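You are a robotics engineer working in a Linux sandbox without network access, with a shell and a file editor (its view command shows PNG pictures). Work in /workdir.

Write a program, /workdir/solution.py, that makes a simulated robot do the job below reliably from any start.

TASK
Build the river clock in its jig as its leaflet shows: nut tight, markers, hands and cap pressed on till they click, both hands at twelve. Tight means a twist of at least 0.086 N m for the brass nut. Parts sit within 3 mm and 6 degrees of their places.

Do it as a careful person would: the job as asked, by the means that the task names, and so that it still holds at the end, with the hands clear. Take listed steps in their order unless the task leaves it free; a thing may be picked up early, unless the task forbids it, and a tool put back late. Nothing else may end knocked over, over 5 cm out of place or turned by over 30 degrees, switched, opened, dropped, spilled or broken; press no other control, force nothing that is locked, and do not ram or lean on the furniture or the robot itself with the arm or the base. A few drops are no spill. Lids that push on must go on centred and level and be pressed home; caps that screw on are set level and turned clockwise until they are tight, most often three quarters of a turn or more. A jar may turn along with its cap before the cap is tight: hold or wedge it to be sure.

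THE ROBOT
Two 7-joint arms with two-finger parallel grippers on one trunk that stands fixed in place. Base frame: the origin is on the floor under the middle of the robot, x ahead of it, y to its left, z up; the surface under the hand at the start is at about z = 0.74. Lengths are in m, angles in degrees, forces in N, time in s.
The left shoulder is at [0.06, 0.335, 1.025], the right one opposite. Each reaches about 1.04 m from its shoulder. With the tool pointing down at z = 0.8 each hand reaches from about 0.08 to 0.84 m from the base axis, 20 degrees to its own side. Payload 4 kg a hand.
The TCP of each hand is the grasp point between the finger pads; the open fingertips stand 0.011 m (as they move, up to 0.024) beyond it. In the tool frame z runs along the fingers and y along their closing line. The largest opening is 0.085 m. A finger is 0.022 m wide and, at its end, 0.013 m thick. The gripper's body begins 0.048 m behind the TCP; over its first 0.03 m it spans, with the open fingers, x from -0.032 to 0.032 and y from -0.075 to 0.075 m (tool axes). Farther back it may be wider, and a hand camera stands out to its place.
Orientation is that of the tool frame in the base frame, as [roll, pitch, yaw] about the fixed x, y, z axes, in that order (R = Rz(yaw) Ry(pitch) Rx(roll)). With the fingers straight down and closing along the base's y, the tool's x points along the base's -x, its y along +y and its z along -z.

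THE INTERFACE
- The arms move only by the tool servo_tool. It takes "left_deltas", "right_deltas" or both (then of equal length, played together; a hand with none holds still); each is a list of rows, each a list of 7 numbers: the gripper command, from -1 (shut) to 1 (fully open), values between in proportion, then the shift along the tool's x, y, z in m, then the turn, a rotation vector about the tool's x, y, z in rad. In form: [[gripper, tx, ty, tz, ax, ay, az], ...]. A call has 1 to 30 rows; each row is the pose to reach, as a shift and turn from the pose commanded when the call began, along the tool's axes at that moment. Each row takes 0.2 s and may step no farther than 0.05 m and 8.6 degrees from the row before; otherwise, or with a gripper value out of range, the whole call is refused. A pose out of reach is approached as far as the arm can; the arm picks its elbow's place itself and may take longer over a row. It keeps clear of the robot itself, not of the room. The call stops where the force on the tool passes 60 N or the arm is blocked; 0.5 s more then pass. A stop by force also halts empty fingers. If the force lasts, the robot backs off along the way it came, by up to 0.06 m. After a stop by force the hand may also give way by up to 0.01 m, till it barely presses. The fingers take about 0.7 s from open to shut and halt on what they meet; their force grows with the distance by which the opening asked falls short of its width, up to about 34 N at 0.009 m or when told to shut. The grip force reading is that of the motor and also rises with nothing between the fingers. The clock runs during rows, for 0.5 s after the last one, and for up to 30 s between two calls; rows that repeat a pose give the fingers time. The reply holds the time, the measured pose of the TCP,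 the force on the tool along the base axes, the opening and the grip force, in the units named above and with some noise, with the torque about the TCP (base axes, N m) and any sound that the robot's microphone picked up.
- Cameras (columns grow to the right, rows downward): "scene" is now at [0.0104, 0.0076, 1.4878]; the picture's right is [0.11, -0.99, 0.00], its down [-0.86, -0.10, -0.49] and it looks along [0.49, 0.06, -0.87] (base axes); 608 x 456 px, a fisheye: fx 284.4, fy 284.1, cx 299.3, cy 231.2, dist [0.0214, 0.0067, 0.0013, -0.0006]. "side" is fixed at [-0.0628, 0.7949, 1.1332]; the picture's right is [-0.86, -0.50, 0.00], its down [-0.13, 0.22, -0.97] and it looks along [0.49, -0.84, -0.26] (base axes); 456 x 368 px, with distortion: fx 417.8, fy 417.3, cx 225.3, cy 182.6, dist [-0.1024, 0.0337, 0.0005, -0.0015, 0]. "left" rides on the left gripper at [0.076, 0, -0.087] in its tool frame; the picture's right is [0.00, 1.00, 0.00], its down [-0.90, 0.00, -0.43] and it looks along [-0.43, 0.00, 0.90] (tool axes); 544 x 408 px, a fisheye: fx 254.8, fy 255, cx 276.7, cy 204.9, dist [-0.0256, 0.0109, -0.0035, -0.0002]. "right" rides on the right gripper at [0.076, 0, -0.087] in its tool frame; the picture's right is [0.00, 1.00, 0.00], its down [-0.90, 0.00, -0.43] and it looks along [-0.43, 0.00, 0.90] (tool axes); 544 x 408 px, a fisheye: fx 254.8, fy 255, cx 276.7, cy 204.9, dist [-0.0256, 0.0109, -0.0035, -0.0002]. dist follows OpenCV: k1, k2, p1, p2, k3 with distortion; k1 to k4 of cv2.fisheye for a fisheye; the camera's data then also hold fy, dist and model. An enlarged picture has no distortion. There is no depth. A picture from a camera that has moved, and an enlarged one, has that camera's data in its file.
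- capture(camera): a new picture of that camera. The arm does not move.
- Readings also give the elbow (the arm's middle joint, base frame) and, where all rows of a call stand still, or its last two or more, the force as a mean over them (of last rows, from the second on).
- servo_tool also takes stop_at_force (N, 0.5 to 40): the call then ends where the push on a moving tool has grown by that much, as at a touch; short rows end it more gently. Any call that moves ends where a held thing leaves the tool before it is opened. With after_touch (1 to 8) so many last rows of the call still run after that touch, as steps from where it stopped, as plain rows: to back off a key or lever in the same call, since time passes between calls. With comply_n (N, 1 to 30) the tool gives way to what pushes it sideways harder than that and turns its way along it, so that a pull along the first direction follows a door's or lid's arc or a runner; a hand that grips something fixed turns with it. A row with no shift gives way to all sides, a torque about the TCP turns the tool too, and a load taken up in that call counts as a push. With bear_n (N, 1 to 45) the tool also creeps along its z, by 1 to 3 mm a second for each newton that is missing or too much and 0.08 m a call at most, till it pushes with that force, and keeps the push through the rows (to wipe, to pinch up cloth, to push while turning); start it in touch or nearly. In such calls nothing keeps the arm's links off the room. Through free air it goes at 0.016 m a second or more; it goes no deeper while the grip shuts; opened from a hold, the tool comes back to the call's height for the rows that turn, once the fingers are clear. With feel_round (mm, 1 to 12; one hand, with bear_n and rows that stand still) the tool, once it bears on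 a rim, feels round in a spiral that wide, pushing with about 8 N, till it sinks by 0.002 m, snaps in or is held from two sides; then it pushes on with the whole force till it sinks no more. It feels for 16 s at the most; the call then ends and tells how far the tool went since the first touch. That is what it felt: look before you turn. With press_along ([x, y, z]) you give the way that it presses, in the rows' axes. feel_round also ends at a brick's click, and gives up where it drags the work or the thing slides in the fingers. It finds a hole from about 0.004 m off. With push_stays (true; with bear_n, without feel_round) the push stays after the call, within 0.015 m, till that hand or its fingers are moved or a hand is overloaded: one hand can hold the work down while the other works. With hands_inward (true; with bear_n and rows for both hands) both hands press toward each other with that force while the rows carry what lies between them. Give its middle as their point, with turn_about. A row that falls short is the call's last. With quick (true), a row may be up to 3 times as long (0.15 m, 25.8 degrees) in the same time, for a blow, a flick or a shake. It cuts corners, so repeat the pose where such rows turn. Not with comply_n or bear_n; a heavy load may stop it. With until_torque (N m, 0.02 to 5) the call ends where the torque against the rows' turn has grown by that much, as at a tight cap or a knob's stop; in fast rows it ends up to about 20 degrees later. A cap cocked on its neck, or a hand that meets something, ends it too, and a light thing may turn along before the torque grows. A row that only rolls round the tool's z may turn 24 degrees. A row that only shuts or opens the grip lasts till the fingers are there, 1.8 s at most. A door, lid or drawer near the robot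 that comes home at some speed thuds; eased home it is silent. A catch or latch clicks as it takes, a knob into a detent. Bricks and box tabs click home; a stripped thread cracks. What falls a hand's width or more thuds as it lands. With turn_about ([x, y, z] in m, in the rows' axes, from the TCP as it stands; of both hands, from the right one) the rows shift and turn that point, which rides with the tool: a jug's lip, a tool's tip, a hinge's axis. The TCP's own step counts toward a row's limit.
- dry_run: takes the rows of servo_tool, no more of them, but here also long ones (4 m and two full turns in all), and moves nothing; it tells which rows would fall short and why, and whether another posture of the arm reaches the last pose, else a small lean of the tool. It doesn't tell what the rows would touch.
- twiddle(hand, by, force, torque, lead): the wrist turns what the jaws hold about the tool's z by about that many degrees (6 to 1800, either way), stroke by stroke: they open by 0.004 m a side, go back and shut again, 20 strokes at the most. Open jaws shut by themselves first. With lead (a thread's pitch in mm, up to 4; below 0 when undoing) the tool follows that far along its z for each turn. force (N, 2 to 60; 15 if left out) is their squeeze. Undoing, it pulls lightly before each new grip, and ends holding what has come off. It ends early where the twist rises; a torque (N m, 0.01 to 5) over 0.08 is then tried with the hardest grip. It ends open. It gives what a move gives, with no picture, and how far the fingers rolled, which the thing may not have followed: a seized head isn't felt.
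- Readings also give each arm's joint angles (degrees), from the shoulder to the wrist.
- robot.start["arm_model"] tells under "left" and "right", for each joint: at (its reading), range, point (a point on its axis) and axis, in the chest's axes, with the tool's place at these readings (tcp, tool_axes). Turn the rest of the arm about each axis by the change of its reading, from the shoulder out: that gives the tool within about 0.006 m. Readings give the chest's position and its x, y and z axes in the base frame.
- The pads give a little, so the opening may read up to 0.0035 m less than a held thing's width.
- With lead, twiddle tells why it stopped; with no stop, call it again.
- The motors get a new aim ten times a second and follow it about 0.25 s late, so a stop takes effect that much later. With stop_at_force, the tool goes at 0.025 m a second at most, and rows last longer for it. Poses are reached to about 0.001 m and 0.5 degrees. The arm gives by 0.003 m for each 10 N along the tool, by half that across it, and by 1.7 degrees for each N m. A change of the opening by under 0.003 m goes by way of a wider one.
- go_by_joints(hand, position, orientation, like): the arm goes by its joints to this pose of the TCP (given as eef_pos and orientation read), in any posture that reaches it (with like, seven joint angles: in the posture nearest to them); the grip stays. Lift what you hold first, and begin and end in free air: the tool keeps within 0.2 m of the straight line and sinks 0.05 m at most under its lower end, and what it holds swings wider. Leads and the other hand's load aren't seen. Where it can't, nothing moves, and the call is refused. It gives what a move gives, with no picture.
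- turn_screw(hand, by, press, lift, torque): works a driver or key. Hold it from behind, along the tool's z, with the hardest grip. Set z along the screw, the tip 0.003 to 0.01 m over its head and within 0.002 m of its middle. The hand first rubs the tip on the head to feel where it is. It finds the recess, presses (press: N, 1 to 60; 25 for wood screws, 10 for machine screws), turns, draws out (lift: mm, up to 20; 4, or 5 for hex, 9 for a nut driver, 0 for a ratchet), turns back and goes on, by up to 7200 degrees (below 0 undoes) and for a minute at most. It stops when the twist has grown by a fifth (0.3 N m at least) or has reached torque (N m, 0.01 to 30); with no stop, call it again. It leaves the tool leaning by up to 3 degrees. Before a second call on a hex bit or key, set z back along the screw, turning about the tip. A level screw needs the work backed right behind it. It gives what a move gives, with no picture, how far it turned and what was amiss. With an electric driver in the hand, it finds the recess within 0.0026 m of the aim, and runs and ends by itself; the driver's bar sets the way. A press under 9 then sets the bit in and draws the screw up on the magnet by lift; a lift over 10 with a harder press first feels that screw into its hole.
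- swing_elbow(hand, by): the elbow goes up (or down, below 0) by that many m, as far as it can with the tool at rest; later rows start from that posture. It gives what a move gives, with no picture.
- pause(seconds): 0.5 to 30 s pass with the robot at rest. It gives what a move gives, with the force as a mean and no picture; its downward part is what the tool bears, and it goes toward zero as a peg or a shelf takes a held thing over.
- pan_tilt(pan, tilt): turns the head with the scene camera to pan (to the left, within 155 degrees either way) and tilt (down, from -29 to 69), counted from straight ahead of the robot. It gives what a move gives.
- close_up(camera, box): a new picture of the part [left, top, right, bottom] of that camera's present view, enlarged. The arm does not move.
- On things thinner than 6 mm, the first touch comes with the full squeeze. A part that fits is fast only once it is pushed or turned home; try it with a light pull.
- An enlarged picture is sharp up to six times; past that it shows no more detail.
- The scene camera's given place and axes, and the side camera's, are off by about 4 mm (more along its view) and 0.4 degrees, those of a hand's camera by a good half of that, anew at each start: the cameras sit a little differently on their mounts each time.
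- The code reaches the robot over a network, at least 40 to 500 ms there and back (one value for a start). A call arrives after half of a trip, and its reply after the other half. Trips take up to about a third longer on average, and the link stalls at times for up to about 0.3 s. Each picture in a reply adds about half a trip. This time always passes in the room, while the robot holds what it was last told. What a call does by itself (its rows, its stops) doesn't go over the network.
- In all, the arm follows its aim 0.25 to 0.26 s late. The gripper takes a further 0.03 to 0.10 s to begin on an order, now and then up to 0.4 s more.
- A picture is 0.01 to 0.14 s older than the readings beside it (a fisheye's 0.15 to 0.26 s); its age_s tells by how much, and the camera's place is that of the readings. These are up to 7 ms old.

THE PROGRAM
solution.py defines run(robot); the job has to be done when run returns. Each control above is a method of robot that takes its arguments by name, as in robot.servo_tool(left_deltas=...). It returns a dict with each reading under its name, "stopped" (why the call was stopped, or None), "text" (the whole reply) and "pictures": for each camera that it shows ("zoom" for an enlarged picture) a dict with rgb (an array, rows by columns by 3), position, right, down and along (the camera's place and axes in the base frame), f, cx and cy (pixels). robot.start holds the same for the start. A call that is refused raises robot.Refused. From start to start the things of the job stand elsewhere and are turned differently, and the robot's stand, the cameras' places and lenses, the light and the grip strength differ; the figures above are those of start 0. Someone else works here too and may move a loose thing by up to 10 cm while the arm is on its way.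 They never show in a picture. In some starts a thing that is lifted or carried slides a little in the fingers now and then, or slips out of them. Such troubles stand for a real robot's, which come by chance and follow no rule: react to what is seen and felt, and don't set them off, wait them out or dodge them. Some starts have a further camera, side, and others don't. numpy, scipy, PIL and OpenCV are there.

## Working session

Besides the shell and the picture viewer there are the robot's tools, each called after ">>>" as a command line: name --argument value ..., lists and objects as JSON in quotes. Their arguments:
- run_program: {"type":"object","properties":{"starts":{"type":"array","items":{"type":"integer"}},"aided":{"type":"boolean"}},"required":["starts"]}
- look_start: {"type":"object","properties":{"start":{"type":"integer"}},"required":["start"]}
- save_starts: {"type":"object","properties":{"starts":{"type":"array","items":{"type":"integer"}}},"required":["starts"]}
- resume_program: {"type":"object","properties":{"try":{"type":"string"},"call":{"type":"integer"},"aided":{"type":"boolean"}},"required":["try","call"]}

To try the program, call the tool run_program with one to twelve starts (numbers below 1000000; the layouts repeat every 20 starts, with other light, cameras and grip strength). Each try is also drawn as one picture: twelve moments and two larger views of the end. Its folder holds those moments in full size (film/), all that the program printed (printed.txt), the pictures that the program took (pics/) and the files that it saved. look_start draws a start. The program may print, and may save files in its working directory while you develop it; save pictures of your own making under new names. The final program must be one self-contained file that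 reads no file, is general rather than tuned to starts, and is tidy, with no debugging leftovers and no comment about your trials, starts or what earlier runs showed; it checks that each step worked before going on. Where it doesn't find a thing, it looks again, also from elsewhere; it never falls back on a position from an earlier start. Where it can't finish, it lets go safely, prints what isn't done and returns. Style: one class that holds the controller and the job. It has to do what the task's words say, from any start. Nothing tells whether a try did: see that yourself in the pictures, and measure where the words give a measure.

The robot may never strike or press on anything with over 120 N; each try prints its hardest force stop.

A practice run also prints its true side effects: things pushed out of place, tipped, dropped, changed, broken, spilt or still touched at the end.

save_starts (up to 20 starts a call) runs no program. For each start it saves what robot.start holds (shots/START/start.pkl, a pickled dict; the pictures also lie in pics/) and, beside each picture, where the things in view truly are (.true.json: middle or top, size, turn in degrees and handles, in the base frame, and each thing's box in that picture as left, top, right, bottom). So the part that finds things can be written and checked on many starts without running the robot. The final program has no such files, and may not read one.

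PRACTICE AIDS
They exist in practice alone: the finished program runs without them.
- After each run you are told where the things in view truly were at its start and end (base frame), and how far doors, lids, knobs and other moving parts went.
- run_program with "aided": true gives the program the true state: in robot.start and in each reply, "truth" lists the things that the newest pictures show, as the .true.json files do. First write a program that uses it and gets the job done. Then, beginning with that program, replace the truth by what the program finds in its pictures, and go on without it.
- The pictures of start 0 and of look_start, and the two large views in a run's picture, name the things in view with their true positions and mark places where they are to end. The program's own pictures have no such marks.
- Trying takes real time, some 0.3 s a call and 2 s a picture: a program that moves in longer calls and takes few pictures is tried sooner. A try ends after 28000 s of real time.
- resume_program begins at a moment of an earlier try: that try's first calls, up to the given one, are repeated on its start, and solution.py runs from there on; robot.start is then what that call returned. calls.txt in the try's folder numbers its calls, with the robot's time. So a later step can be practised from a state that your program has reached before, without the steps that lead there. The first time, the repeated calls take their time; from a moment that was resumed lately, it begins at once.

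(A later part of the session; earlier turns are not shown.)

>>> run_program --starts '[3,7,1,2,8,9,0,4,5]' --aided true

```text
start 3: the program ran to its end; ended at 205 s after 145 calls; force stops 0; side effects: none; picture: runs/045_start3/film.png
truly, at the start (base frame, m): clock movement middle [0.432, 0.22, 0.772], turned -125.0 degrees; river dial middle [0.416, 0.421, 0.799], turned -124.0 degrees; rubber washer middle [0.609, -0.119, 0.757], turned -93.0 degrees; steel washer middle [0.545, -0.116, 0.757], turned -93.0 degrees; brass hour marker middle [0.351, -0.151, 0.755], turned -80.0 degrees; maple hour marker middle [0.358, -0.188, 0.755], turned -80.0 degrees; maple hour marker middle [0.364, -0.225, 0.755], turned -80.0 degrees; brass hour marker middle [0.371, -0.263, 0.755], turned -80.0 degrees; maple hour marker middle [0.377, -0.3, 0.755], turned -80.0 degrees; maple hour marker middle [0.384, -0.338, 0.755], turned -80.0 degrees; brass hour marker middle [0.392, -0.143, 0.755], turned -80.0 degrees; maple hour marker middle [0.399, -0.181, 0.755], turned -80.0 degrees; maple hour marker middle [0.405, -0.218, 0.755], turned -80.0 degrees; brass hour marker middle [0.412, -0.256, 0.755], turned -80.0 degrees; maple hour marker middle [0.418, -0.293, 0.755], turned -80.0 degrees; maple hour marker middle [0.425, -0.331, 0.755], turned -80.0 degrees
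truly, at the end (base frame, m): clock movement middle [0.465, 0.07, 0.821], turned -90.0 degrees; river dial middle [0.416, 0.421, 0.799], turned -124.0 degrees; rubber washer middle [0.609, -0.119, 0.757], turned -93.0 degrees; steel washer middle [0.545, -0.116, 0.757], turned -93.0 degrees; brass hour marker middle [0.351, -0.151, 0.755], turned -80.0 degrees; maple hour marker middle [0.358, -0.188, 0.755], turned -80.0 degrees; maple hour marker middle [0.364, -0.225, 0.755], turned -80.0 degrees; brass hour marker middle [0.371, -0.263, 0.755], turned -80.0 degrees; maple hour marker middle [0.377, -0.3, 0.755], turned -80.0 degrees; maple hour marker middle [0.384, -0.338, 0.755], turned -80.0 degrees; brass hour marker middle [0.392, -0.143, 0.755], turned -80.0 degrees; maple hour marker middle [0.399, -0.181, 0.755], turned -80.0 degrees; maple hour marker middle [0.405, -0.218, 0.755], turned -80.0 degrees; brass hour marker middle [0.412, -0.256, 0.755], turned -80.0 degrees; maple hour marker middle [0.418, -0.293, 0.755], turned -80.0 degrees; maple hour marker middle [0.425, -0.331, 0.755], turned -80.0 degrees
yaw -0.4
 turned 12 stopped in row 3 (right hand): the torque grew by the amount asked; the commanded pose is now the measured one [0.03, 0.01, 0.0] [179.9, -0.1, 1.1]
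yaw 0.6
 turned -12 None [-0.04, -0.01, 0.02] [180.0, 0.1, -11.7]
yaw -11.8 [('clock movement', -91.0)]
yaw -0.1
 turned 12 stopped in row 4 (right hand): the torque grew by the amount asked; the commanded pose is now the measured one [0.01, 0.0, -0.03] [179.9, 0.0, 2.6]
yaw 0.6
 turned -12 None [0.0, 0.01, 0.0] [-180.0, 0.0, -11.4]
yaw -11.5 [('clock movement', -90.0)]
t 204.9

start 7: the program ran to its end; ended at 245 s after 151 calls; force stops 0; side effects: none; picture: runs/045_start7/film.png
truly, at the start (base frame, m): clock movement middle [0.373, 0.248, 0.772], turned -78.0 degrees; river dial middle [0.552, 0.374, 0.799], turned -110.0 degrees; rubber washer middle [0.643, -0.115, 0.757], turned -101.0 degrees; steel washer middle [0.58, -0.103, 0.757], turned -101.0 degrees; brass hour marker middle [0.406, -0.086, 0.755], turned -99.0 degrees; maple hour marker middle [0.401, -0.124, 0.755], turned -99.0 degrees; maple hour marker middle [0.395, -0.161, 0.755], turned -99.0 degrees; brass hour marker middle [0.389, -0.199, 0.755], turned -99.0 degrees; maple hour marker middle [0.384, -0.236, 0.755], turned -99.0 degrees; maple hour marker middle [0.378, -0.274, 0.755], turned -99.0 degrees; brass hour marker middle [0.448, -0.092, 0.755], turned -99.0 degrees; maple hour marker middle [0.442, -0.13, 0.755], turned -99.0 degrees; maple hour marker middle [0.436, -0.168, 0.755], turned -99.0 degrees; brass hour marker middle [0.431, -0.205, 0.755], turned -99.0 degrees; maple hour marker middle [0.425, -0.243, 0.755], turned -99.0 degrees; maple hour marker middle [0.419, -0.28, 0.755], turned -99.0 degrees
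truly, at the end (base frame, m): clock movement middle [0.465, 0.071, 0.821], turned -90.0 degrees; river dial middle [0.552, 0.374, 0.799], turned -110.0 degrees; rubber washer middle [0.643, -0.115, 0.757], turned -101.0 degrees; steel washer middle [0.58, -0.103, 0.757], turned -101.0 degrees; brass hour marker middle [0.406, -0.086, 0.755], turned -99.0 degrees; maple hour marker middle [0.401, -0.124, 0.755], turned -99.0 degrees; maple hour marker middle [0.395, -0.161, 0.755], turned -99.0 degrees; brass hour marker middle [0.389, -0.199, 0.755], turned -99.0 degrees; maple hour marker middle [0.384, -0.236, 0.755], turned -99.0 degrees; maple hour marker middle [0.378, -0.274, 0.755], turned -99.0 degrees; brass hour marker middle [0.448, -0.092, 0.755], turned -99.0 degrees; maple hour marker middle [0.442, -0.13, 0.755], turned -99.0 degrees; maple hour marker middle [0.436, -0.168, 0.755], turned -99.0 degrees; brass hour marker middle [0.431, -0.205, 0.755], turned -99.0 degrees; maple hour marker middle [0.425, -0.243, 0.755], turned -99.0 degrees; maple hour marker middle [0.419, -0.28, 0.755], turned -99.0 degrees
yaw 0.3
 turned 12 stopped in row 3 (right hand): the torque grew by the amount asked; the commanded pose is now the measured one [0.01, 0.01, 0.04] [179.8, -0.1, 3.3]
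yaw 2.4
 turned -12 None [-0.01, 0.01, 0.05] [179.7, -0.1, -9.4]
yaw -7.8 [('clock movement', -90.0)]
yaw -0.2
 turned 12 None [0.0, 0.04, 0.01] [179.9, -0.1, 11.7]
yaw 9.4
 turned -12 None [0.02, -0.02, -0.01] [180.0, -0.1, -2.1]
yaw -2.5 [('clock movement', -90.0)]
t 244.5

start 1: the program ran to its end; ended at 61 s after 41 calls; force stops 0; side effects: none; picture: runs/045_start1/film.png
truly, at the start (base frame, m): clock movement middle [0.38, 0.268, 0.772], turned -82.0 degrees; river dial middle [0.549, 0.302, 0.799], turned -70.0 degrees; rubber washer middle [0.624, -0.129, 0.757], turned -92.0 degrees; steel washer middle [0.56, -0.127, 0.757], turned -92.0 degrees; brass hour marker middle [0.353, -0.059, 0.755], turned -86.0 degrees; maple hour marker middle [0.356, -0.097, 0.755], turned -86.0 degrees; maple hour marker middle [0.359, -0.135, 0.755], turned -86.0 degrees; brass hour marker middle [0.362, -0.173, 0.755], turned -86.0 degrees; maple hour marker middle [0.365, -0.211, 0.755], turned -86.0 degrees; maple hour marker middle [0.368, -0.248, 0.755], turned -86.0 degrees; brass hour marker middle [0.395, -0.056, 0.755], turned -86.0 degrees; maple hour marker middle [0.398, -0.094, 0.755], turned -86.0 degrees; maple hour marker middle [0.401, -0.132, 0.755], turned -86.0 degrees; brass hour marker middle [0.404, -0.169, 0.755], turned -86.0 degrees; maple hour marker middle [0.407, -0.207, 0.755], turned -86.0 degrees; maple hour marker middle [0.409, -0.245, 0.755], turned -86.0 degrees
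truly, at the end (base frame, m): clock movement middle [0.465, 0.07, 0.821], turned -90.0 degrees; river dial middle [0.549, 0.302, 0.799], turned -70.0 degrees; rubber washer middle [0.624, -0.129, 0.757], turned -92.0 degrees; steel washer middle [0.56, -0.127, 0.757], turned -92.0 degrees; brass hour marker middle [0.353, -0.059, 0.755], turned -86.0 degrees; maple hour marker middle [0.356, -0.097, 0.755], turned -86.0 degrees; maple hour marker middle [0.359, -0.135, 0.755], turned -86.0 degrees; brass hour marker middle [0.362, -0.173, 0.755], turned -86.0 degrees; maple hour marker middle [0.365, -0.211, 0.755], turned -86.0 degrees; maple hour marker middle [0.368, -0.248, 0.755], turned -86.0 degrees; brass hour marker middle [0.395, -0.056, 0.755], turned -86.0 degrees; maple hour marker middle [0.398, -0.094, 0.755], turned -86.0 degrees; maple hour marker middle [0.401, -0.132, 0.755], turned -86.0 degrees; brass hour marker middle [0.404, -0.169, 0.755], turned -86.0 degrees; maple hour marker middle [0.407, -0.207, 0.755], turned -86.0 degrees; maple hour marker middle [0.409, -0.245, 0.755], turned -86.0 degrees
Traceback (most recent call last):
  File "solution.py", line 1869, in run
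    b.attempt('dial', b.set_dial); b.attempt('dial check', b.check_dial)
    ~~~~~~~~~^^^^^^^^^^^^^^^^^^^^
  File "solution.py", line 1806, in attempt
    STATES[self.count] = (_N[0], _pk.dumps(d))
                                 ~~~~~~~~~^^^
AttributeError: Can't get local object 'run.<locals>.carry_by'

t 60.8

start 2: the program ran to its end; ended at 74 s after 43 calls; force stops 0; side effects: none; picture: runs/045_start2/film.png
truly, at the start (base frame, m): clock movement middle [0.388, 0.263, 0.772], turned -76.0 degrees; river dial middle [0.599, 0.29, 0.799], turned -100.0 degrees; rubber washer middle [0.554, -0.144, 0.757], turned -60.0 degrees; steel washer middle [0.499, -0.176, 0.757], turned -60.0 degrees; brass hour marker middle [0.36, -0.106, 0.755], turned -85.0 degrees; maple hour marker middle [0.364, -0.143, 0.755], turned -85.0 degrees; maple hour marker middle [0.367, -0.181, 0.755], turned -85.0 degrees; brass hour marker middle [0.37, -0.219, 0.755], turned -85.0 degrees; maple hour marker middle [0.374, -0.257, 0.755], turned -85.0 degrees; maple hour marker middle [0.377, -0.295, 0.755], turned -85.0 degrees; brass hour marker middle [0.402, -0.102, 0.755], turned -85.0 degrees; maple hour marker middle [0.405, -0.14, 0.755], turned -85.0 degrees; maple hour marker middle [0.409, -0.177, 0.755], turned -85.0 degrees; brass hour marker middle [0.412, -0.215, 0.755], turned -85.0 degrees; maple hour marker middle [0.416, -0.253, 0.755], turned -85.0 degrees; maple hour marker middle [0.419, -0.291, 0.755], turned -85.0 degrees
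truly, at the end (base frame, m): clock movement middle [0.466, 0.07, 0.821], turned -90.0 degrees; river dial middle [0.599, 0.29, 0.799], turned -100.0 degrees; rubber washer middle [0.554, -0.144, 0.757], turned -60.0 degrees; steel washer middle [0.499, -0.176, 0.757], turned -60.0 degrees; brass hour marker middle [0.36, -0.106, 0.755], turned -85.0 degrees; maple hour marker middle [0.364, -0.143, 0.755], turned -85.0 degrees; maple hour marker middle [0.367, -0.181, 0.755], turned -85.0 degrees; brass hour marker middle [0.37, -0.219, 0.755], turned -85.0 degrees; maple hour marker middle [0.374, -0.257, 0.755], turned -85.0 degrees; maple hour marker middle [0.377, -0.295, 0.755], turned -85.0 degrees; brass hour marker middle [0.402, -0.102, 0.755], turned -85.0 degrees; maple hour marker middle [0.405, -0.14, 0.755], turned -85.0 degrees; maple hour marker middle [0.409, -0.177, 0.755], turned -85.0 degrees; brass hour marker middle [0.412, -0.215, 0.755], turned -85.0 degrees; maple hour marker middle [0.416, -0.253, 0.755], turned -85.0 degrees; maple hour marker middle [0.419, -0.291, 0.755], turned -85.0 degrees
Traceback (most recent call last):
  File "solution.py", line 1869, in run
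    b.attempt('dial', b.set_dial); b.attempt('dial check', b.check_dial)
    ~~~~~~~~~^^^^^^^^^^^^^^^^^^^^
  File "solution.py", line 1806, in attempt
    STATES[self.count] = (_N[0], _pk.dumps(d))
                                 ~~~~~~~~~^^^
AttributeError: Can't get local object 'run.<locals>.carry_by'

t 72.3

start 8: the program ran to its end; ended at 182 s after 93 calls; force stops 0; side effects: none; picture: runs/045_start8/film.png
truly, at the start (base frame, m): clock movement middle [0.359, 0.274, 0.772], turned -77.0 degrees; river dial middle [0.534, 0.337, 0.799], turned -65.0 degrees; rubber washer middle [0.632, -0.119, 0.757], turned -94.0 degrees; steel washer middle [0.568, -0.115, 0.757], turned -94.0 degrees; brass hour marker middle [0.403, -0.109, 0.755], turned -99.0 degrees; maple hour marker middle [0.398, -0.147, 0.755], turned -99.0 degrees; maple hour marker middle [0.392, -0.184, 0.755], turned -99.0 degrees; brass hour marker middle [0.386, -0.222, 0.755], turned -99.0 degrees; maple hour marker middle [0.38, -0.259, 0.755], turned -99.0 degrees; maple hour marker middle [0.374, -0.297, 0.755], turned -99.0 degrees; brass hour marker middle [0.445, -0.116, 0.755], turned -99.0 degrees; maple hour marker middle [0.439, -0.153, 0.755], turned -99.0 degrees; maple hour marker middle [0.433, -0.191, 0.755], turned -99.0 degrees; brass hour marker middle [0.427, -0.228, 0.755], turned -99.0 degrees; maple hour marker middle [0.422, -0.266, 0.755], turned -99.0 degrees; maple hour marker middle [0.416, -0.303, 0.755], turned -99.0 degrees
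truly, at the end (base frame, m): clock movement middle [0.465, 0.069, 0.821], turned -90.0 degrees; river dial middle [0.471, 0.069, 0.817], turned -90.0 degrees; rubber washer middle [0.632, -0.119, 0.757], turned -94.0 degrees; steel washer middle [0.568, -0.115, 0.757], turned -94.0 degrees; brass hour marker middle [0.403, -0.109, 0.755], turned -99.0 degrees; maple hour marker middle [0.398, -0.147, 0.755], turned -99.0 degrees; maple hour marker middle [0.392, -0.184, 0.755], turned -99.0 degrees; brass hour marker middle [0.386, -0.222, 0.755], turned -99.0 degrees; maple hour marker middle [0.38, -0.259, 0.755], turned -99.0 degrees; maple hour marker middle [0.374, -0.297, 0.755], turned -99.0 degrees; brass hour marker middle [0.445, -0.116, 0.755], turned -99.0 degrees; maple hour marker middle [0.439, -0.153, 0.755], turned -99.0 degrees; maple hour marker middle [0.433, -0.191, 0.755], turned -99.0 degrees; brass hour marker middle [0.427, -0.228, 0.755], turned -99.0 degrees; maple hour marker middle [0.422, -0.266, 0.755], turned -99.0 degrees; maple hour marker middle [0.416, -0.303, 0.755], turned -99.0 degrees
dial check: the dial doesn't sit right in the jig
t 181.4

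start 9: the program ran to its end; ended at 179 s after 95 calls; force stops 0; side effects: none; picture: runs/045_start9/film.png
truly, at the start (base frame, m): clock movement middle [0.378, 0.217, 0.772], turned -106.0 degrees; river dial middle [0.572, 0.303, 0.799], turned -122.0 degrees; rubber washer middle [0.616, -0.14, 0.757], turned -83.0 degrees; steel washer middle [0.553, -0.148, 0.757], turned -83.0 degrees; brass hour marker middle [0.404, -0.128, 0.755], turned -90.0 degrees; maple hour marker middle [0.404, -0.166, 0.755], turned -90.0 degrees; maple hour marker middle [0.404, -0.204, 0.755], turned -90.0 degrees; brass hour marker middle [0.404, -0.242, 0.755], turned -90.0 degrees; maple hour marker middle [0.404, -0.28, 0.755], turned -90.0 degrees; maple hour marker middle [0.404, -0.318, 0.755], turned -90.0 degrees; brass hour marker middle [0.446, -0.128, 0.755], turned -90.0 degrees; maple hour marker middle [0.446, -0.166, 0.755], turned -90.0 degrees; maple hour marker middle [0.446, -0.204, 0.755], turned -90.0 degrees; brass hour marker middle [0.446, -0.242, 0.755], turned -90.0 degrees; maple hour marker middle [0.446, -0.28, 0.755], turned -90.0 degrees; maple hour marker middle [0.446, -0.318, 0.755], turned -90.0 degrees
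truly, at the end (base frame, m): clock movement middle [0.465, 0.071, 0.821], turned -90.0 degrees; river dial middle [0.471, 0.072, 0.817], turned -90.0 degrees; rubber washer middle [0.616, -0.14, 0.757], turned -83.0 degrees; steel washer middle [0.553, -0.148, 0.757], turned -83.0 degrees; brass hour marker middle [0.404, -0.128, 0.755], turned -90.0 degrees; maple hour marker middle [0.404, -0.166, 0.755], turned -90.0 degrees; maple hour marker middle [0.404, -0.204, 0.755], turned -90.0 degrees; brass hour marker middle [0.404, -0.242, 0.755], turned -90.0 degrees; maple hour marker middle [0.404, -0.28, 0.755], turned -90.0 degrees; maple hour marker middle [0.404, -0.318, 0.755], turned -90.0 degrees; brass hour marker middle [0.446, -0.128, 0.755], turned -90.0 degrees; maple hour marker middle [0.446, -0.166, 0.755], turned -90.0 degrees; maple hour marker middle [0.446, -0.204, 0.755], turned -90.0 degrees; brass hour marker middle [0.446, -0.242, 0.755], turned -90.0 degrees; maple hour marker middle [0.446, -0.28, 0.755], turned -90.0 degrees; maple hour marker middle [0.446, -0.318, 0.755], turned -90.0 degrees
dial check: the dial doesn't sit right in the jig
t 178.7

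start 0: the program ran to its end; ended at 321 s after 209 calls; force stops 0; side effects: none; picture: runs/045_start0/film.png
truly, at the start (base frame, m): clock movement middle [0.383, 0.292, 0.772], turned -68.0 degrees; river dial middle [0.568, 0.297, 0.799], turned -113.0 degrees; rubber washer middle [0.561, -0.071, 0.757], turned -88.0 degrees; steel washer middle [0.497, -0.073, 0.757], turned -88.0 degrees; brass hour marker middle [0.352, -0.143, 0.755], turned -88.0 degrees; maple hour marker middle [0.353, -0.181, 0.755], turned -88.0 degrees; maple hour marker middle [0.354, -0.219, 0.755], turned -88.0 degrees; brass hour marker middle [0.356, -0.257, 0.755], turned -88.0 degrees; maple hour marker middle [0.357, -0.295, 0.755], turned -88.0 degrees; maple hour marker middle [0.358, -0.333, 0.755], turned -88.0 degrees; brass hour marker middle [0.394, -0.141, 0.755], turned -88.0 degrees; maple hour marker middle [0.395, -0.179, 0.755], turned -88.0 degrees; maple hour marker middle [0.396, -0.217, 0.755], turned -88.0 degrees; brass hour marker middle [0.397, -0.255, 0.755], turned -88.0 degrees; maple hour marker middle [0.399, -0.293, 0.755], turned -88.0 degrees; maple hour marker middle [0.4, -0.331, 0.755], turned -88.0 degrees
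truly, at the end (base frame, m): clock movement middle [0.383, 0.292, 0.772], turned -68.0 degrees; river dial middle [0.568, 0.297, 0.799], turned -113.0 degrees; rubber washer middle [0.561, -0.071, 0.757], turned -88.0 degrees; steel washer middle [0.328, -0.085, 0.741], turned -113.0 degrees; brass hour marker middle [0.352, -0.143, 0.755], turned -88.0 degrees; maple hour marker middle [0.353, -0.181, 0.755], turned -88.0 degrees; maple hour marker middle [0.354, -0.219, 0.755], turned -88.0 degrees; brass hour marker middle [0.356, -0.257, 0.755], turned -88.0 degrees; maple hour marker middle [0.357, -0.295, 0.755], turned -88.0 degrees; maple hour marker middle [0.358, -0.333, 0.755], turned -88.0 degrees; brass hour marker middle [0.394, -0.141, 0.755], turned -88.0 degrees; maple hour marker middle [0.395, -0.179, 0.755], turned -88.0 degrees; maple hour marker middle [0.396, -0.217, 0.755], turned -88.0 degrees; brass hour marker middle [0.397, -0.255, 0.755], turned -88.0 degrees; maple hour marker middle [0.399, -0.293, 0.755], turned -88.0 degrees; maple hour marker middle [0.4, -0.331, 0.755], turned -88.0 degrees
spot [ 0.33 -0.08  0.74]
l10 p6.0 e20.5 s1: z 24.3 F 5>9 dz 0.5 op 21.4 g 1.7 | op 21.4 HELD 0
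l0 p-0.5 e22.2 s1: z 24.2 F 1>6 dz 1.3 op 21.8 g 0.0 | op 21.8  0
l0 p15.0 e19.0 s8: z 24.0 F 10>14 dz 1.4 op 21.1 g 1.5 | op 19.3  0
l0 p6.0 e16.0 s8: z 23.0 F 5>-0 dz 4.2 op 18.9 g 0.0 | op 16.1  0
l0 p6.0 e20.5 s8: z 23.6 F 6>8 dz 1.8 op 19.9 g 1.6 | op 19.5  0
l0 p15.0 e19.0 s1: z 23.2 F 13>17 dz 2.4 op 19.3 g 2.8 lost | op 18.0  0
l0 p15.0 e20.5 s1: z 23.8 F 11>13 dz 0.4 op 21.1 g 0.6 | op 21.1 HELD 0
l10 p6.0 e16.0 s1: z 24.3 F 5>8 dz 1.2 op 21.3 g 13.4 | op 21.3 HELD 0
l0 p15.0 e22.2 s8: z 23.7 F 12>13 dz 0.7 op 21.9 g 1.7 | op 21.3 HELD 0
l0 p2.0 e20.5 s1: z 23.2 F 3>4 dz 0.6 op 21.1 g 0.6 | op 20.7  0
l0 p-0.5 e22.2 s1: z 23.3 F 1>2 dz 1.3 op 21.8 g 0.1 | op 21.8  0
l0 p6.0 e20.5 s8: z 24.0 F 3>7 dz -0.6 op 20.7 g 1.1 | op 20.1  0
l0 p6.0 e19.0 s1: z 23.6 F 4>10 dz 2.5 op 19.5 g 0.4 | op 19.5  0
t 321.2

start 4: the program ran to its end; ended at 323 s after 206 calls; force stops 0; side effects: none; picture: runs/045_start4/film.png
truly, at the start (base frame, m): clock movement middle [0.38, 0.289, 0.772], turned -98.0 degrees; river dial middle [0.546, 0.268, 0.799], turned -111.0 degrees; rubber washer middle [0.614, -0.104, 0.757], turned -89.0 degrees; steel washer middle [0.55, -0.104, 0.757], turned -89.0 degrees; brass hour marker middle [0.375, -0.071, 0.755], turned -98.0 degrees; maple hour marker middle [0.37, -0.108, 0.755], turned -98.0 degrees; maple hour marker middle [0.364, -0.146, 0.755], turned -98.0 degrees; brass hour marker middle [0.358, -0.183, 0.755], turned -98.0 degrees; maple hour marker middle [0.353, -0.221, 0.755], turned -98.0 degrees; maple hour marker middle [0.347, -0.259, 0.755], turned -98.0 degrees; brass hour marker middle [0.417, -0.077, 0.755], turned -98.0 degrees; maple hour marker middle [0.411, -0.114, 0.755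], turned -98.0 degrees; maple hour marker middle [0.406, -0.152, 0.755], turned -98.0 degrees; brass hour marker middle [0.4, -0.189, 0.755], turned -98.0 degrees; maple hour marker middle [0.394, -0.227, 0.755], turned -98.0 degrees; maple hour marker middle [0.389, -0.265, 0.755], turned -98.0 degrees
truly, at the end (base frame, m): clock movement middle [0.38, 0.289, 0.772], turned -98.0 degrees; river dial middle [0.546, 0.268, 0.799], turned -111.0 degrees; rubber washer middle [0.614, -0.104, 0.757], turned -89.0 degrees; steel washer middle [0.458, -0.302, 0.741], turned -112.0 degrees; brass hour marker middle [0.375, -0.071, 0.755], turned -98.0 degrees; maple hour marker middle [0.37, -0.108, 0.755], turned -98.0 degrees; maple hour marker middle [0.364, -0.146, 0.755], turned -98.0 degrees; brass hour marker middle [0.358, -0.183, 0.755], turned -98.0 degrees; maple hour marker middle [0.353, -0.221, 0.755], turned -98.0 degrees; maple hour marker middle [0.347, -0.259, 0.755], turned -98.0 degrees; brass hour marker middle [0.417, -0.077, 0.755], turned -98.0 degrees; maple hour marker middle [0.411, -0.114, 0.755], turned -98.0 degrees; maple hour marker middle [0.406, -0.152, 0.755], turned -98.0 degrees; brass hour marker middle [0.4, -0.189, 0.755], turned -98.0 degrees; maple hour marker middle [0.394, -0.227, 0.755], turned -98.0 degrees; maple hour marker middle [0.389, -0.265, 0.755], turned -98.0 degrees
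spot [ 0.46 -0.3   0.74]
l0 p15.0 e16.0 s8: z 23.7 F 7>16 dz 1.1 op 15.8 g 2.3 lost | op 15.5  0
l10 p15.0 e16.0 s1: z 26.4 F 6>10 dz -1.1 op 21.2 g 16.7 | op 21.2 HELD 0
l0 p6.0 e21.5 s1: z 24.0 F 3>4 dz 0.3 op 21.1 g 0.2 | op 21.1  0
l0 p15.0 e20.5 s1: z 23.0 F 12>4 dz 2.4 op 19.3 g 0.1 | op 20.8  0
l0 p15.0 e21.5 s8: z 23.0 F 13>12 dz 0.1 op 21.8 g 1.4 | op 20.9  0
l0 p15.0 e22.2 s1: z 23.9 F 10>14 dz -0.4 op 24.0 g 2.6 | op 21.8  0
l10 p2.0 e22.2 s8: z 24.6 F 3>3 dz 0.5 op 21.7 g 0.1 | op 22.1  0
l10 p15.0 e16.0 s1: z 25.6 F 10>13 dz 0.1 op 21.2 g 17.1 | op 21.2 HELD 0
l0 p15.0 e20.5 s8: z 22.9 F 12>14 dz 1.1 op 17.7 g 0.6 | op 21.1 HELD 3
l0 p-0.5 e20.5 s8: z 23.1 F 0>4 dz 1.4 op 18.7 g 0.1 | op 20.6  0
l0 p6.0 e20.5 s8: z 23.1 F 6>11 dz 2.0 op 19.1 g 0.9 | op 20.1  0
l0 p6.0 e22.2 s1: z 22.9 F 5>6 dz 1.5 op 22.4 g 0.9 | op 22.4  0
l0 p2.0 e20.5 s1: z 23.9 F 0>3 dz 1.2 op 20.5 g 0.1 | op 20.5  0
t 322.6

start 5: the program ran to its end; ended at 359 s after 205 calls; force stops 0; side effects: none; picture: runs/045_start5/film.png
truly, at the start (base frame, m): clock movement middle [0.377, 0.261, 0.772], turned -109.0 degrees; river dial middle [0.549, 0.27, 0.799], turned -120.0 degrees; rubber washer middle [0.672, -0.15, 0.757], turned -113.0 degrees; steel washer middle [0.613, -0.126, 0.757], turned -113.0 degrees; brass hour marker middle [0.348, -0.092, 0.755], turned -77.0 degrees; maple hour marker middle [0.356, -0.129, 0.755], turned -77.0 degrees; maple hour marker middle [0.364, -0.167, 0.755], turned -77.0 degrees; brass hour marker middle [0.373, -0.204, 0.755], turned -77.0 degrees; maple hour marker middle [0.381, -0.241, 0.755], turned -77.0 degrees; maple hour marker middle [0.389, -0.278, 0.755], turned -77.0 degrees; brass hour marker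 middle [0.388, -0.083, 0.755], turned -77.0 degrees; maple hour marker middle [0.397, -0.12, 0.755], turned -77.0 degrees; maple hour marker middle [0.405, -0.157, 0.755], turned -77.0 degrees; brass hour marker middle [0.414, -0.194, 0.755], turned -77.0 degrees; maple hour marker middle [0.422, -0.231, 0.755], turned -77.0 degrees; maple hour marker middle [0.43, -0.268, 0.755], turned -77.0 degrees
truly, at the end (base frame, m): clock movement middle [0.377, 0.261, 0.772], turned -109.0 degrees; river dial middle [0.549, 0.27, 0.799], turned -120.0 degrees; rubber washer middle [0.672, -0.15, 0.757], turned -113.0 degrees; steel washer middle [0.49, -0.164, 0.741], turned -157.0 degrees; brass hour marker middle [0.348, -0.092, 0.755], turned -77.0 degrees; maple hour marker middle [0.356, -0.129, 0.755], turned -77.0 degrees; maple hour marker middle [0.364, -0.167, 0.755], turned -77.0 degrees; brass hour marker middle [0.373, -0.204, 0.755], turned -77.0 degrees; maple hour marker middle [0.381, -0.241, 0.755], turned -77.0 degrees; maple hour marker middle [0.389, -0.278, 0.755], turned -77.0 degrees; brass hour marker middle [0.388, -0.083, 0.755], turned -77.0 degrees; maple hour marker middle [0.397, -0.12, 0.755], turned -77.0 degrees; maple hour marker middle [0.405, -0.157, 0.755], turned -77.0 degrees; brass hour marker middle [0.414, -0.194, 0.755], turned -77.0 degrees; maple hour marker middle [0.422, -0.231, 0.755], turned -77.0 degrees; maple hour marker middle [0.43, -0.268, 0.755], turned -77.0 degrees
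spot [ 0.49 -0.16  0.74]
l0 p15.0 e22.2 s8: z 23.9 F 10>11 dz -0.4 op 22.6 g 3.3 | op 22.6 HELD 0
l0 p6.0 e19.0 s1: z 24.0 F 2>7 dz 1.8 op 16.4 g 0.1 | op 18.6  0
l10 p-0.5 e21.5 s1: z 25.4 F -0>2 dz 0.7 op 21.8 g 0.8 | op 21.6  0
l0 p2.0 e22.2 s1: z 22.6 F 3>6 dz 2.7 op 22.1 g 0.0 | op 22.1  0
l0 p-0.5 e22.2 s8: z 23.9 F 1>-0 dz 0.0 op 22.8 g 0.1 | op 22.8  0
l0 p6.0 e19.0 s1: z 23.8 F 4>8 dz 1.5 op 19.8 g 0.3 | op 19.6  0
l0 p2.0 e21.5 s8: z 22.7 F 2>5 dz 2.3 op 22.2 g 0.3 | op 22.2  0
l0 p15.0 e19.0 s8: z 22.9 F 11>12 dz 1.3 op 20.4 g 3.3 lost | op 18.7  0
l0 p2.0 e19.0 s1: z 22.5 F 3>9 dz 3.7 op 17.8 g 0.0 | op 18.8  0
l0 p6.0 e19.0 s1: z 23.3 F 5>8 dz 2.1 op 19.7 g 1.3 | op 18.9  0
l10 p6.0 e16.0 s1: z 24.9 F 5>6 dz -0.4 op 21.3 g 14.3 | op 21.3 HELD 0
l0 p15.0 e22.2 s1: z 23.3 F 11>11 dz -0.5 op 22.6 g 1.3 | op 22.5  0
l0 p6.0 e22.2 s8: z 23.9 F 2>5 dz 0.3 op 22.3 g 0.1 | op 22.3  0
t 358.5
```

```bash
cd /workdir; grep -n "see_seated" runs/045_start[37]/trace.txt | cut -c1-150 | grep FIT; ls runs/045_start3/pics | tail -12 | tr '\n' ' '; sed -n '/== step 0 dial/,$p' runs/045_start8/trace.txt | tail -32 | cut -c1-210
```

```text
runs/045_start3/trace.txt:36:    FIT#12 see<see_seated score 0.03 at [461.9 62.5 805.0] yaw 90.0 d [-2.6 -7.6 0.0] 0.0
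runs/045_start3/trace.txt:56:    FIT#15 see<see_seated score 0.47 at [464.1 69.4 835.3] yaw -0.4 d [-0.5 -0.8 0.0] -0.3
runs/045_start3/trace.txt:58:    FIT#16 see<see_seated score 0.48 at [464.8 69.8 835.3] yaw -0.4 d [0.3 -0.3 0.0] -0.3
runs/045_start3/trace.txt:68:    FIT#18 see<see_seated score 0.46 at [465.3 70.0 835.3] yaw 0.6 d [0.7 -0.1 0.0] 0.7
runs/045_start3/trace.txt:79:    FIT#20 see<see_seated score 0.36 at [463.6 69.7 835.3] yaw -11.8 d [-0.9 -0.5 0.0] -11.7
runs/045_start3/trace.txt:95:    FIT#23 see<see_seated score 0.52 at [464.6 70.1 842.2] yaw -0.1 d [0.0 0.0 0.0] 0.0
runs/045_start3/trace.txt:97:    FIT#24 see<see_seated score 0.53 at [464.6 70.0 842.2] yaw -0.1 d [0.1 -0.1 0.0] 0.0
runs/045_start3/trace.txt:107:    FIT#26 see<see_seated score 0.55 at [465.4 69.5 842.2] yaw 0.6 d [0.8 -0.7 0.0] 0.7
runs/045_start3/trace.txt:117:    FIT#28 see<see_seated score 0.49 at [465.0 69.4 842.2] yaw -11.5 d [0.5 -0.8 0.0] -11.4
runs/045_start7/trace.txt:42:    FIT#15 see<see_seated score 0.06 at [464.9 71.5 805.0] yaw 90.0 d [0.0 0.7 0.0] 0.0
runs/045_start7/trace.txt:62:    FIT#18 see<see_seated score 0.48 at [464.4 71.1 835.3] yaw 0.3 d [-0.5 0.2 0.0] 0.4
runs/045_start7/trace.txt:64:    FIT#19 see<see_seated score 0.48 at [464.5 71.1 835.3] yaw 0.3 d [-0.4 0.2 0.0] 0.4
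runs/045_start7/trace.txt:74:    FIT#21 see<see_seated score 0.50 at [465.4 70.3 835.3] yaw 2.4 d [0.6 -0.6 0.0] 2.6
runs/045_start7/trace.txt:84:    FIT#23 see<see_seated score 0.40 at [465.3 70.7 835.3] yaw -7.8 d [0.5 -0.2 0.0] -7.6
runs/045_start7/trace.txt:100:    FIT#26 see<see_seated score 0.53 at [464.0 71.2 842.2] yaw -0.2 d [-0.8 0.3 0.0] 0.0
runs/045_start7/trace.txt:102:    FIT#27 see<see_seated score 0.54 at [464.0 71.2 842.2] yaw -0.2 d [-0.8 0.3 0.0] 0.0
runs/045_start7/trace.txt:112:    FIT#29 see<see_seated score 0.39 at [464.2 70.8 842.2] yaw 9.4 d [-0.7 -0.1 0.0] 9.6
runs/045_start7/trace.txt:122:    FIT#31 see<see_seated score 0.43 at [464.9 71.7 842.2] yaw -2.5 d [0.0 0.8 0.0] -2.3
143_zoom.json 143_zoom.png 145_zoom.json 145_zoom.png 150_zoom.json 150_zoom.png 159_zoom.json 159_zoom.png 163_zoom.json 163_zoom.png 172_zoom.json 172_zoom.png     FIT#24 see_dial<lower_dial score 0.30 at [463.4 70.6 847.2] yaw 0.7 d [0.4 -0.4 -5.3] 0.5
    FIT#25 see_dial<lower_dial score 0.30 at [463.4 70.6 847.2] yaw 0.7 d [0.0 0.0 0.0] 0.0
62 t119.4 carry_by<lower_dial l [527.6 150.3 840.2] 180.1,-20.9,-130.4 F[7.4 8.1 -2.1] op35.1 | r [392.2 -4.2 838.0] F[-7.2 -8.5 -1.2]
63 t122.5 sway_down<lower_dial l [528.5 149.0 828.4] 180.2,-21.4,-130.2 F[7.3 7.4 -0.7] op35.7 | r [393.3 -5.4 827.2] F[-4.2 -6.7 -0.7]
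    FIT#26 see_dial<lower_dial score 0.31 at [461.3 70.8 838.0] yaw -1.1 d [-2.1 0.2 -3.8] -1.8
    FIT#27 see_dial<lower_dial score 0.31 at [461.3 70.8 838.0] yaw -1.1 d [0.0 0.0 0.0] 0.0
65 t126.5 sway_down<lower_dial l [527.0 149.0 817.9] 180.1,-21.1,-130.3 F[7.2 6.0 -1.0] op35.7 | r [394.7 -1.6 818.8] F[-2.1 -3.7 -0.2]
    FIT#28 see_dial<lower_dial score 0.14 at [463.6 65.5 830.2] yaw 5.7 d [2.3 -5.3 -2.2] 6.8
    FIT#29 see_dial<lower_dial score 0.14 at [463.6 65.5 830.2] yaw 5.7 d [0.0 0.0 0.0] 0.0
67 t130.5 sway_down<lower_dial l [526.4 148.1 811.8] 180.0,-21.7,-130.5 F[5.4 4.4 -1.6] op35.7 | r [396.1 -1.5 812.2] F[-1.2 -1.4 -0.1]
    FIT#30 see_dial<lower_dial score 0.14 at [464.7 64.4 826.6] yaw 5.2 d [1.1 -1.1 -0.6] -0.5
    FIT#31 see_dial<lower_dial score 0.14 at [464.7 64.4 826.6] yaw 5.2 d [0.0 0.0 0.0] 0.0
69 t135.4 carry_by<unclasp l [535.9 160.8 811.5] 180.0,-22.3,-131.0 F[-0.4 0.8 0.0] op35.3 | r [382.3 -16.7 813.4] F[-1.6 1.0 0.2]
70 t139.8 carry_by<unclasp l [536.0 160.0 933.9] 180.0,-22.3,-131.0 F[-0.1 0.7 0.8] op35.3 | r [382.7 -16.2 932.5] F[0.0 0.1 0.8]
71 t141.0 lean<park l [535.8 159.3 933.2] 180.1,-11.1,-131.0 F[-0.7 0.2 -0.4] op35.3
72 t142.2 lean<park l [535.7 159.9 932.6] 180.3,0.0,-131.0 F[0.5 0.0 -0.8] op35.3
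73 t145.7 park<set_dial l [400.2 519.3 1037.7] 179.8,-0.1,-90.2 F[-0.2 0.2 0.7] op35.3
== step 1 dial check after call 73
74 t146.9 lean<travel r [384.0 -16.8 933.0] 180.2,-11.1,48.9 F[1.0 0.5 0.3] op35.4
75 t148.0 lean<travel r [383.6 -16.7 933.5] 179.9,-0.2,48.9 F[-0.3 0.4 -0.6] op35.4
76 t151.1 settle<travel r [463.7 -5.1 954.9] 180.2,0.1,89.9 F[0.3 -0.4 -0.3] op30.6
    FIT#32 check_dial score 0.26 at [462.9 69.2 831.2] yaw 0.6 d [-0.5 -1.8 5.2] 0.6
!!  dial check RuntimeError("the dial doesn't sit right in the jig")
78 t154.3 settle<travel r [421.4 71.1 873.8] 180.1,0.0,89.9 F[0.2 0.6 -1.1] op0.2
79 t157.2 shift<probe r [421.1 71.9 849.0] 180.1,0.0,89.9 F[1.1 -0.4 1.5] op0.2
80 t161.9 nudge_dial<check_dial r [422.4 71.9 849.9] 180.2,-0.1,89.9 F[-2.8 -2.0 8.7] op0.2
82 t164.8 rise<travel r [423.7 71.9 915.1] 180.2,0.1,89.7 F[-1.0 0.3 -0.5] op0.2
84 t168.1 settle<travel r [462.8 -5.4 956.1] 180.3,0.2,89.7 F[0.0 -0.2 0.3] op30.4
    FIT#33 check_dial score 0.41 at [464.7 70.5 827.0] yaw 0.1 d [1.3 -0.5 1.0] 0.2
86 t171.8 park<head_views r [449.3 -270.7 1041.7] 180.3,0.2,89.7 F[0.7 0.1 1.0] op30.4
90 t177.8 settle<travel r [447.4 -167.6 984.4] 180.0,0.3,0.2 F[-0.3 0.0 0.1] op30.4
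92 t181.4 settle<travel r [536.4 71.2 981.2] 180.1,0.2,0.1 F[0.0 -0.4 -0.5] op30.4
```

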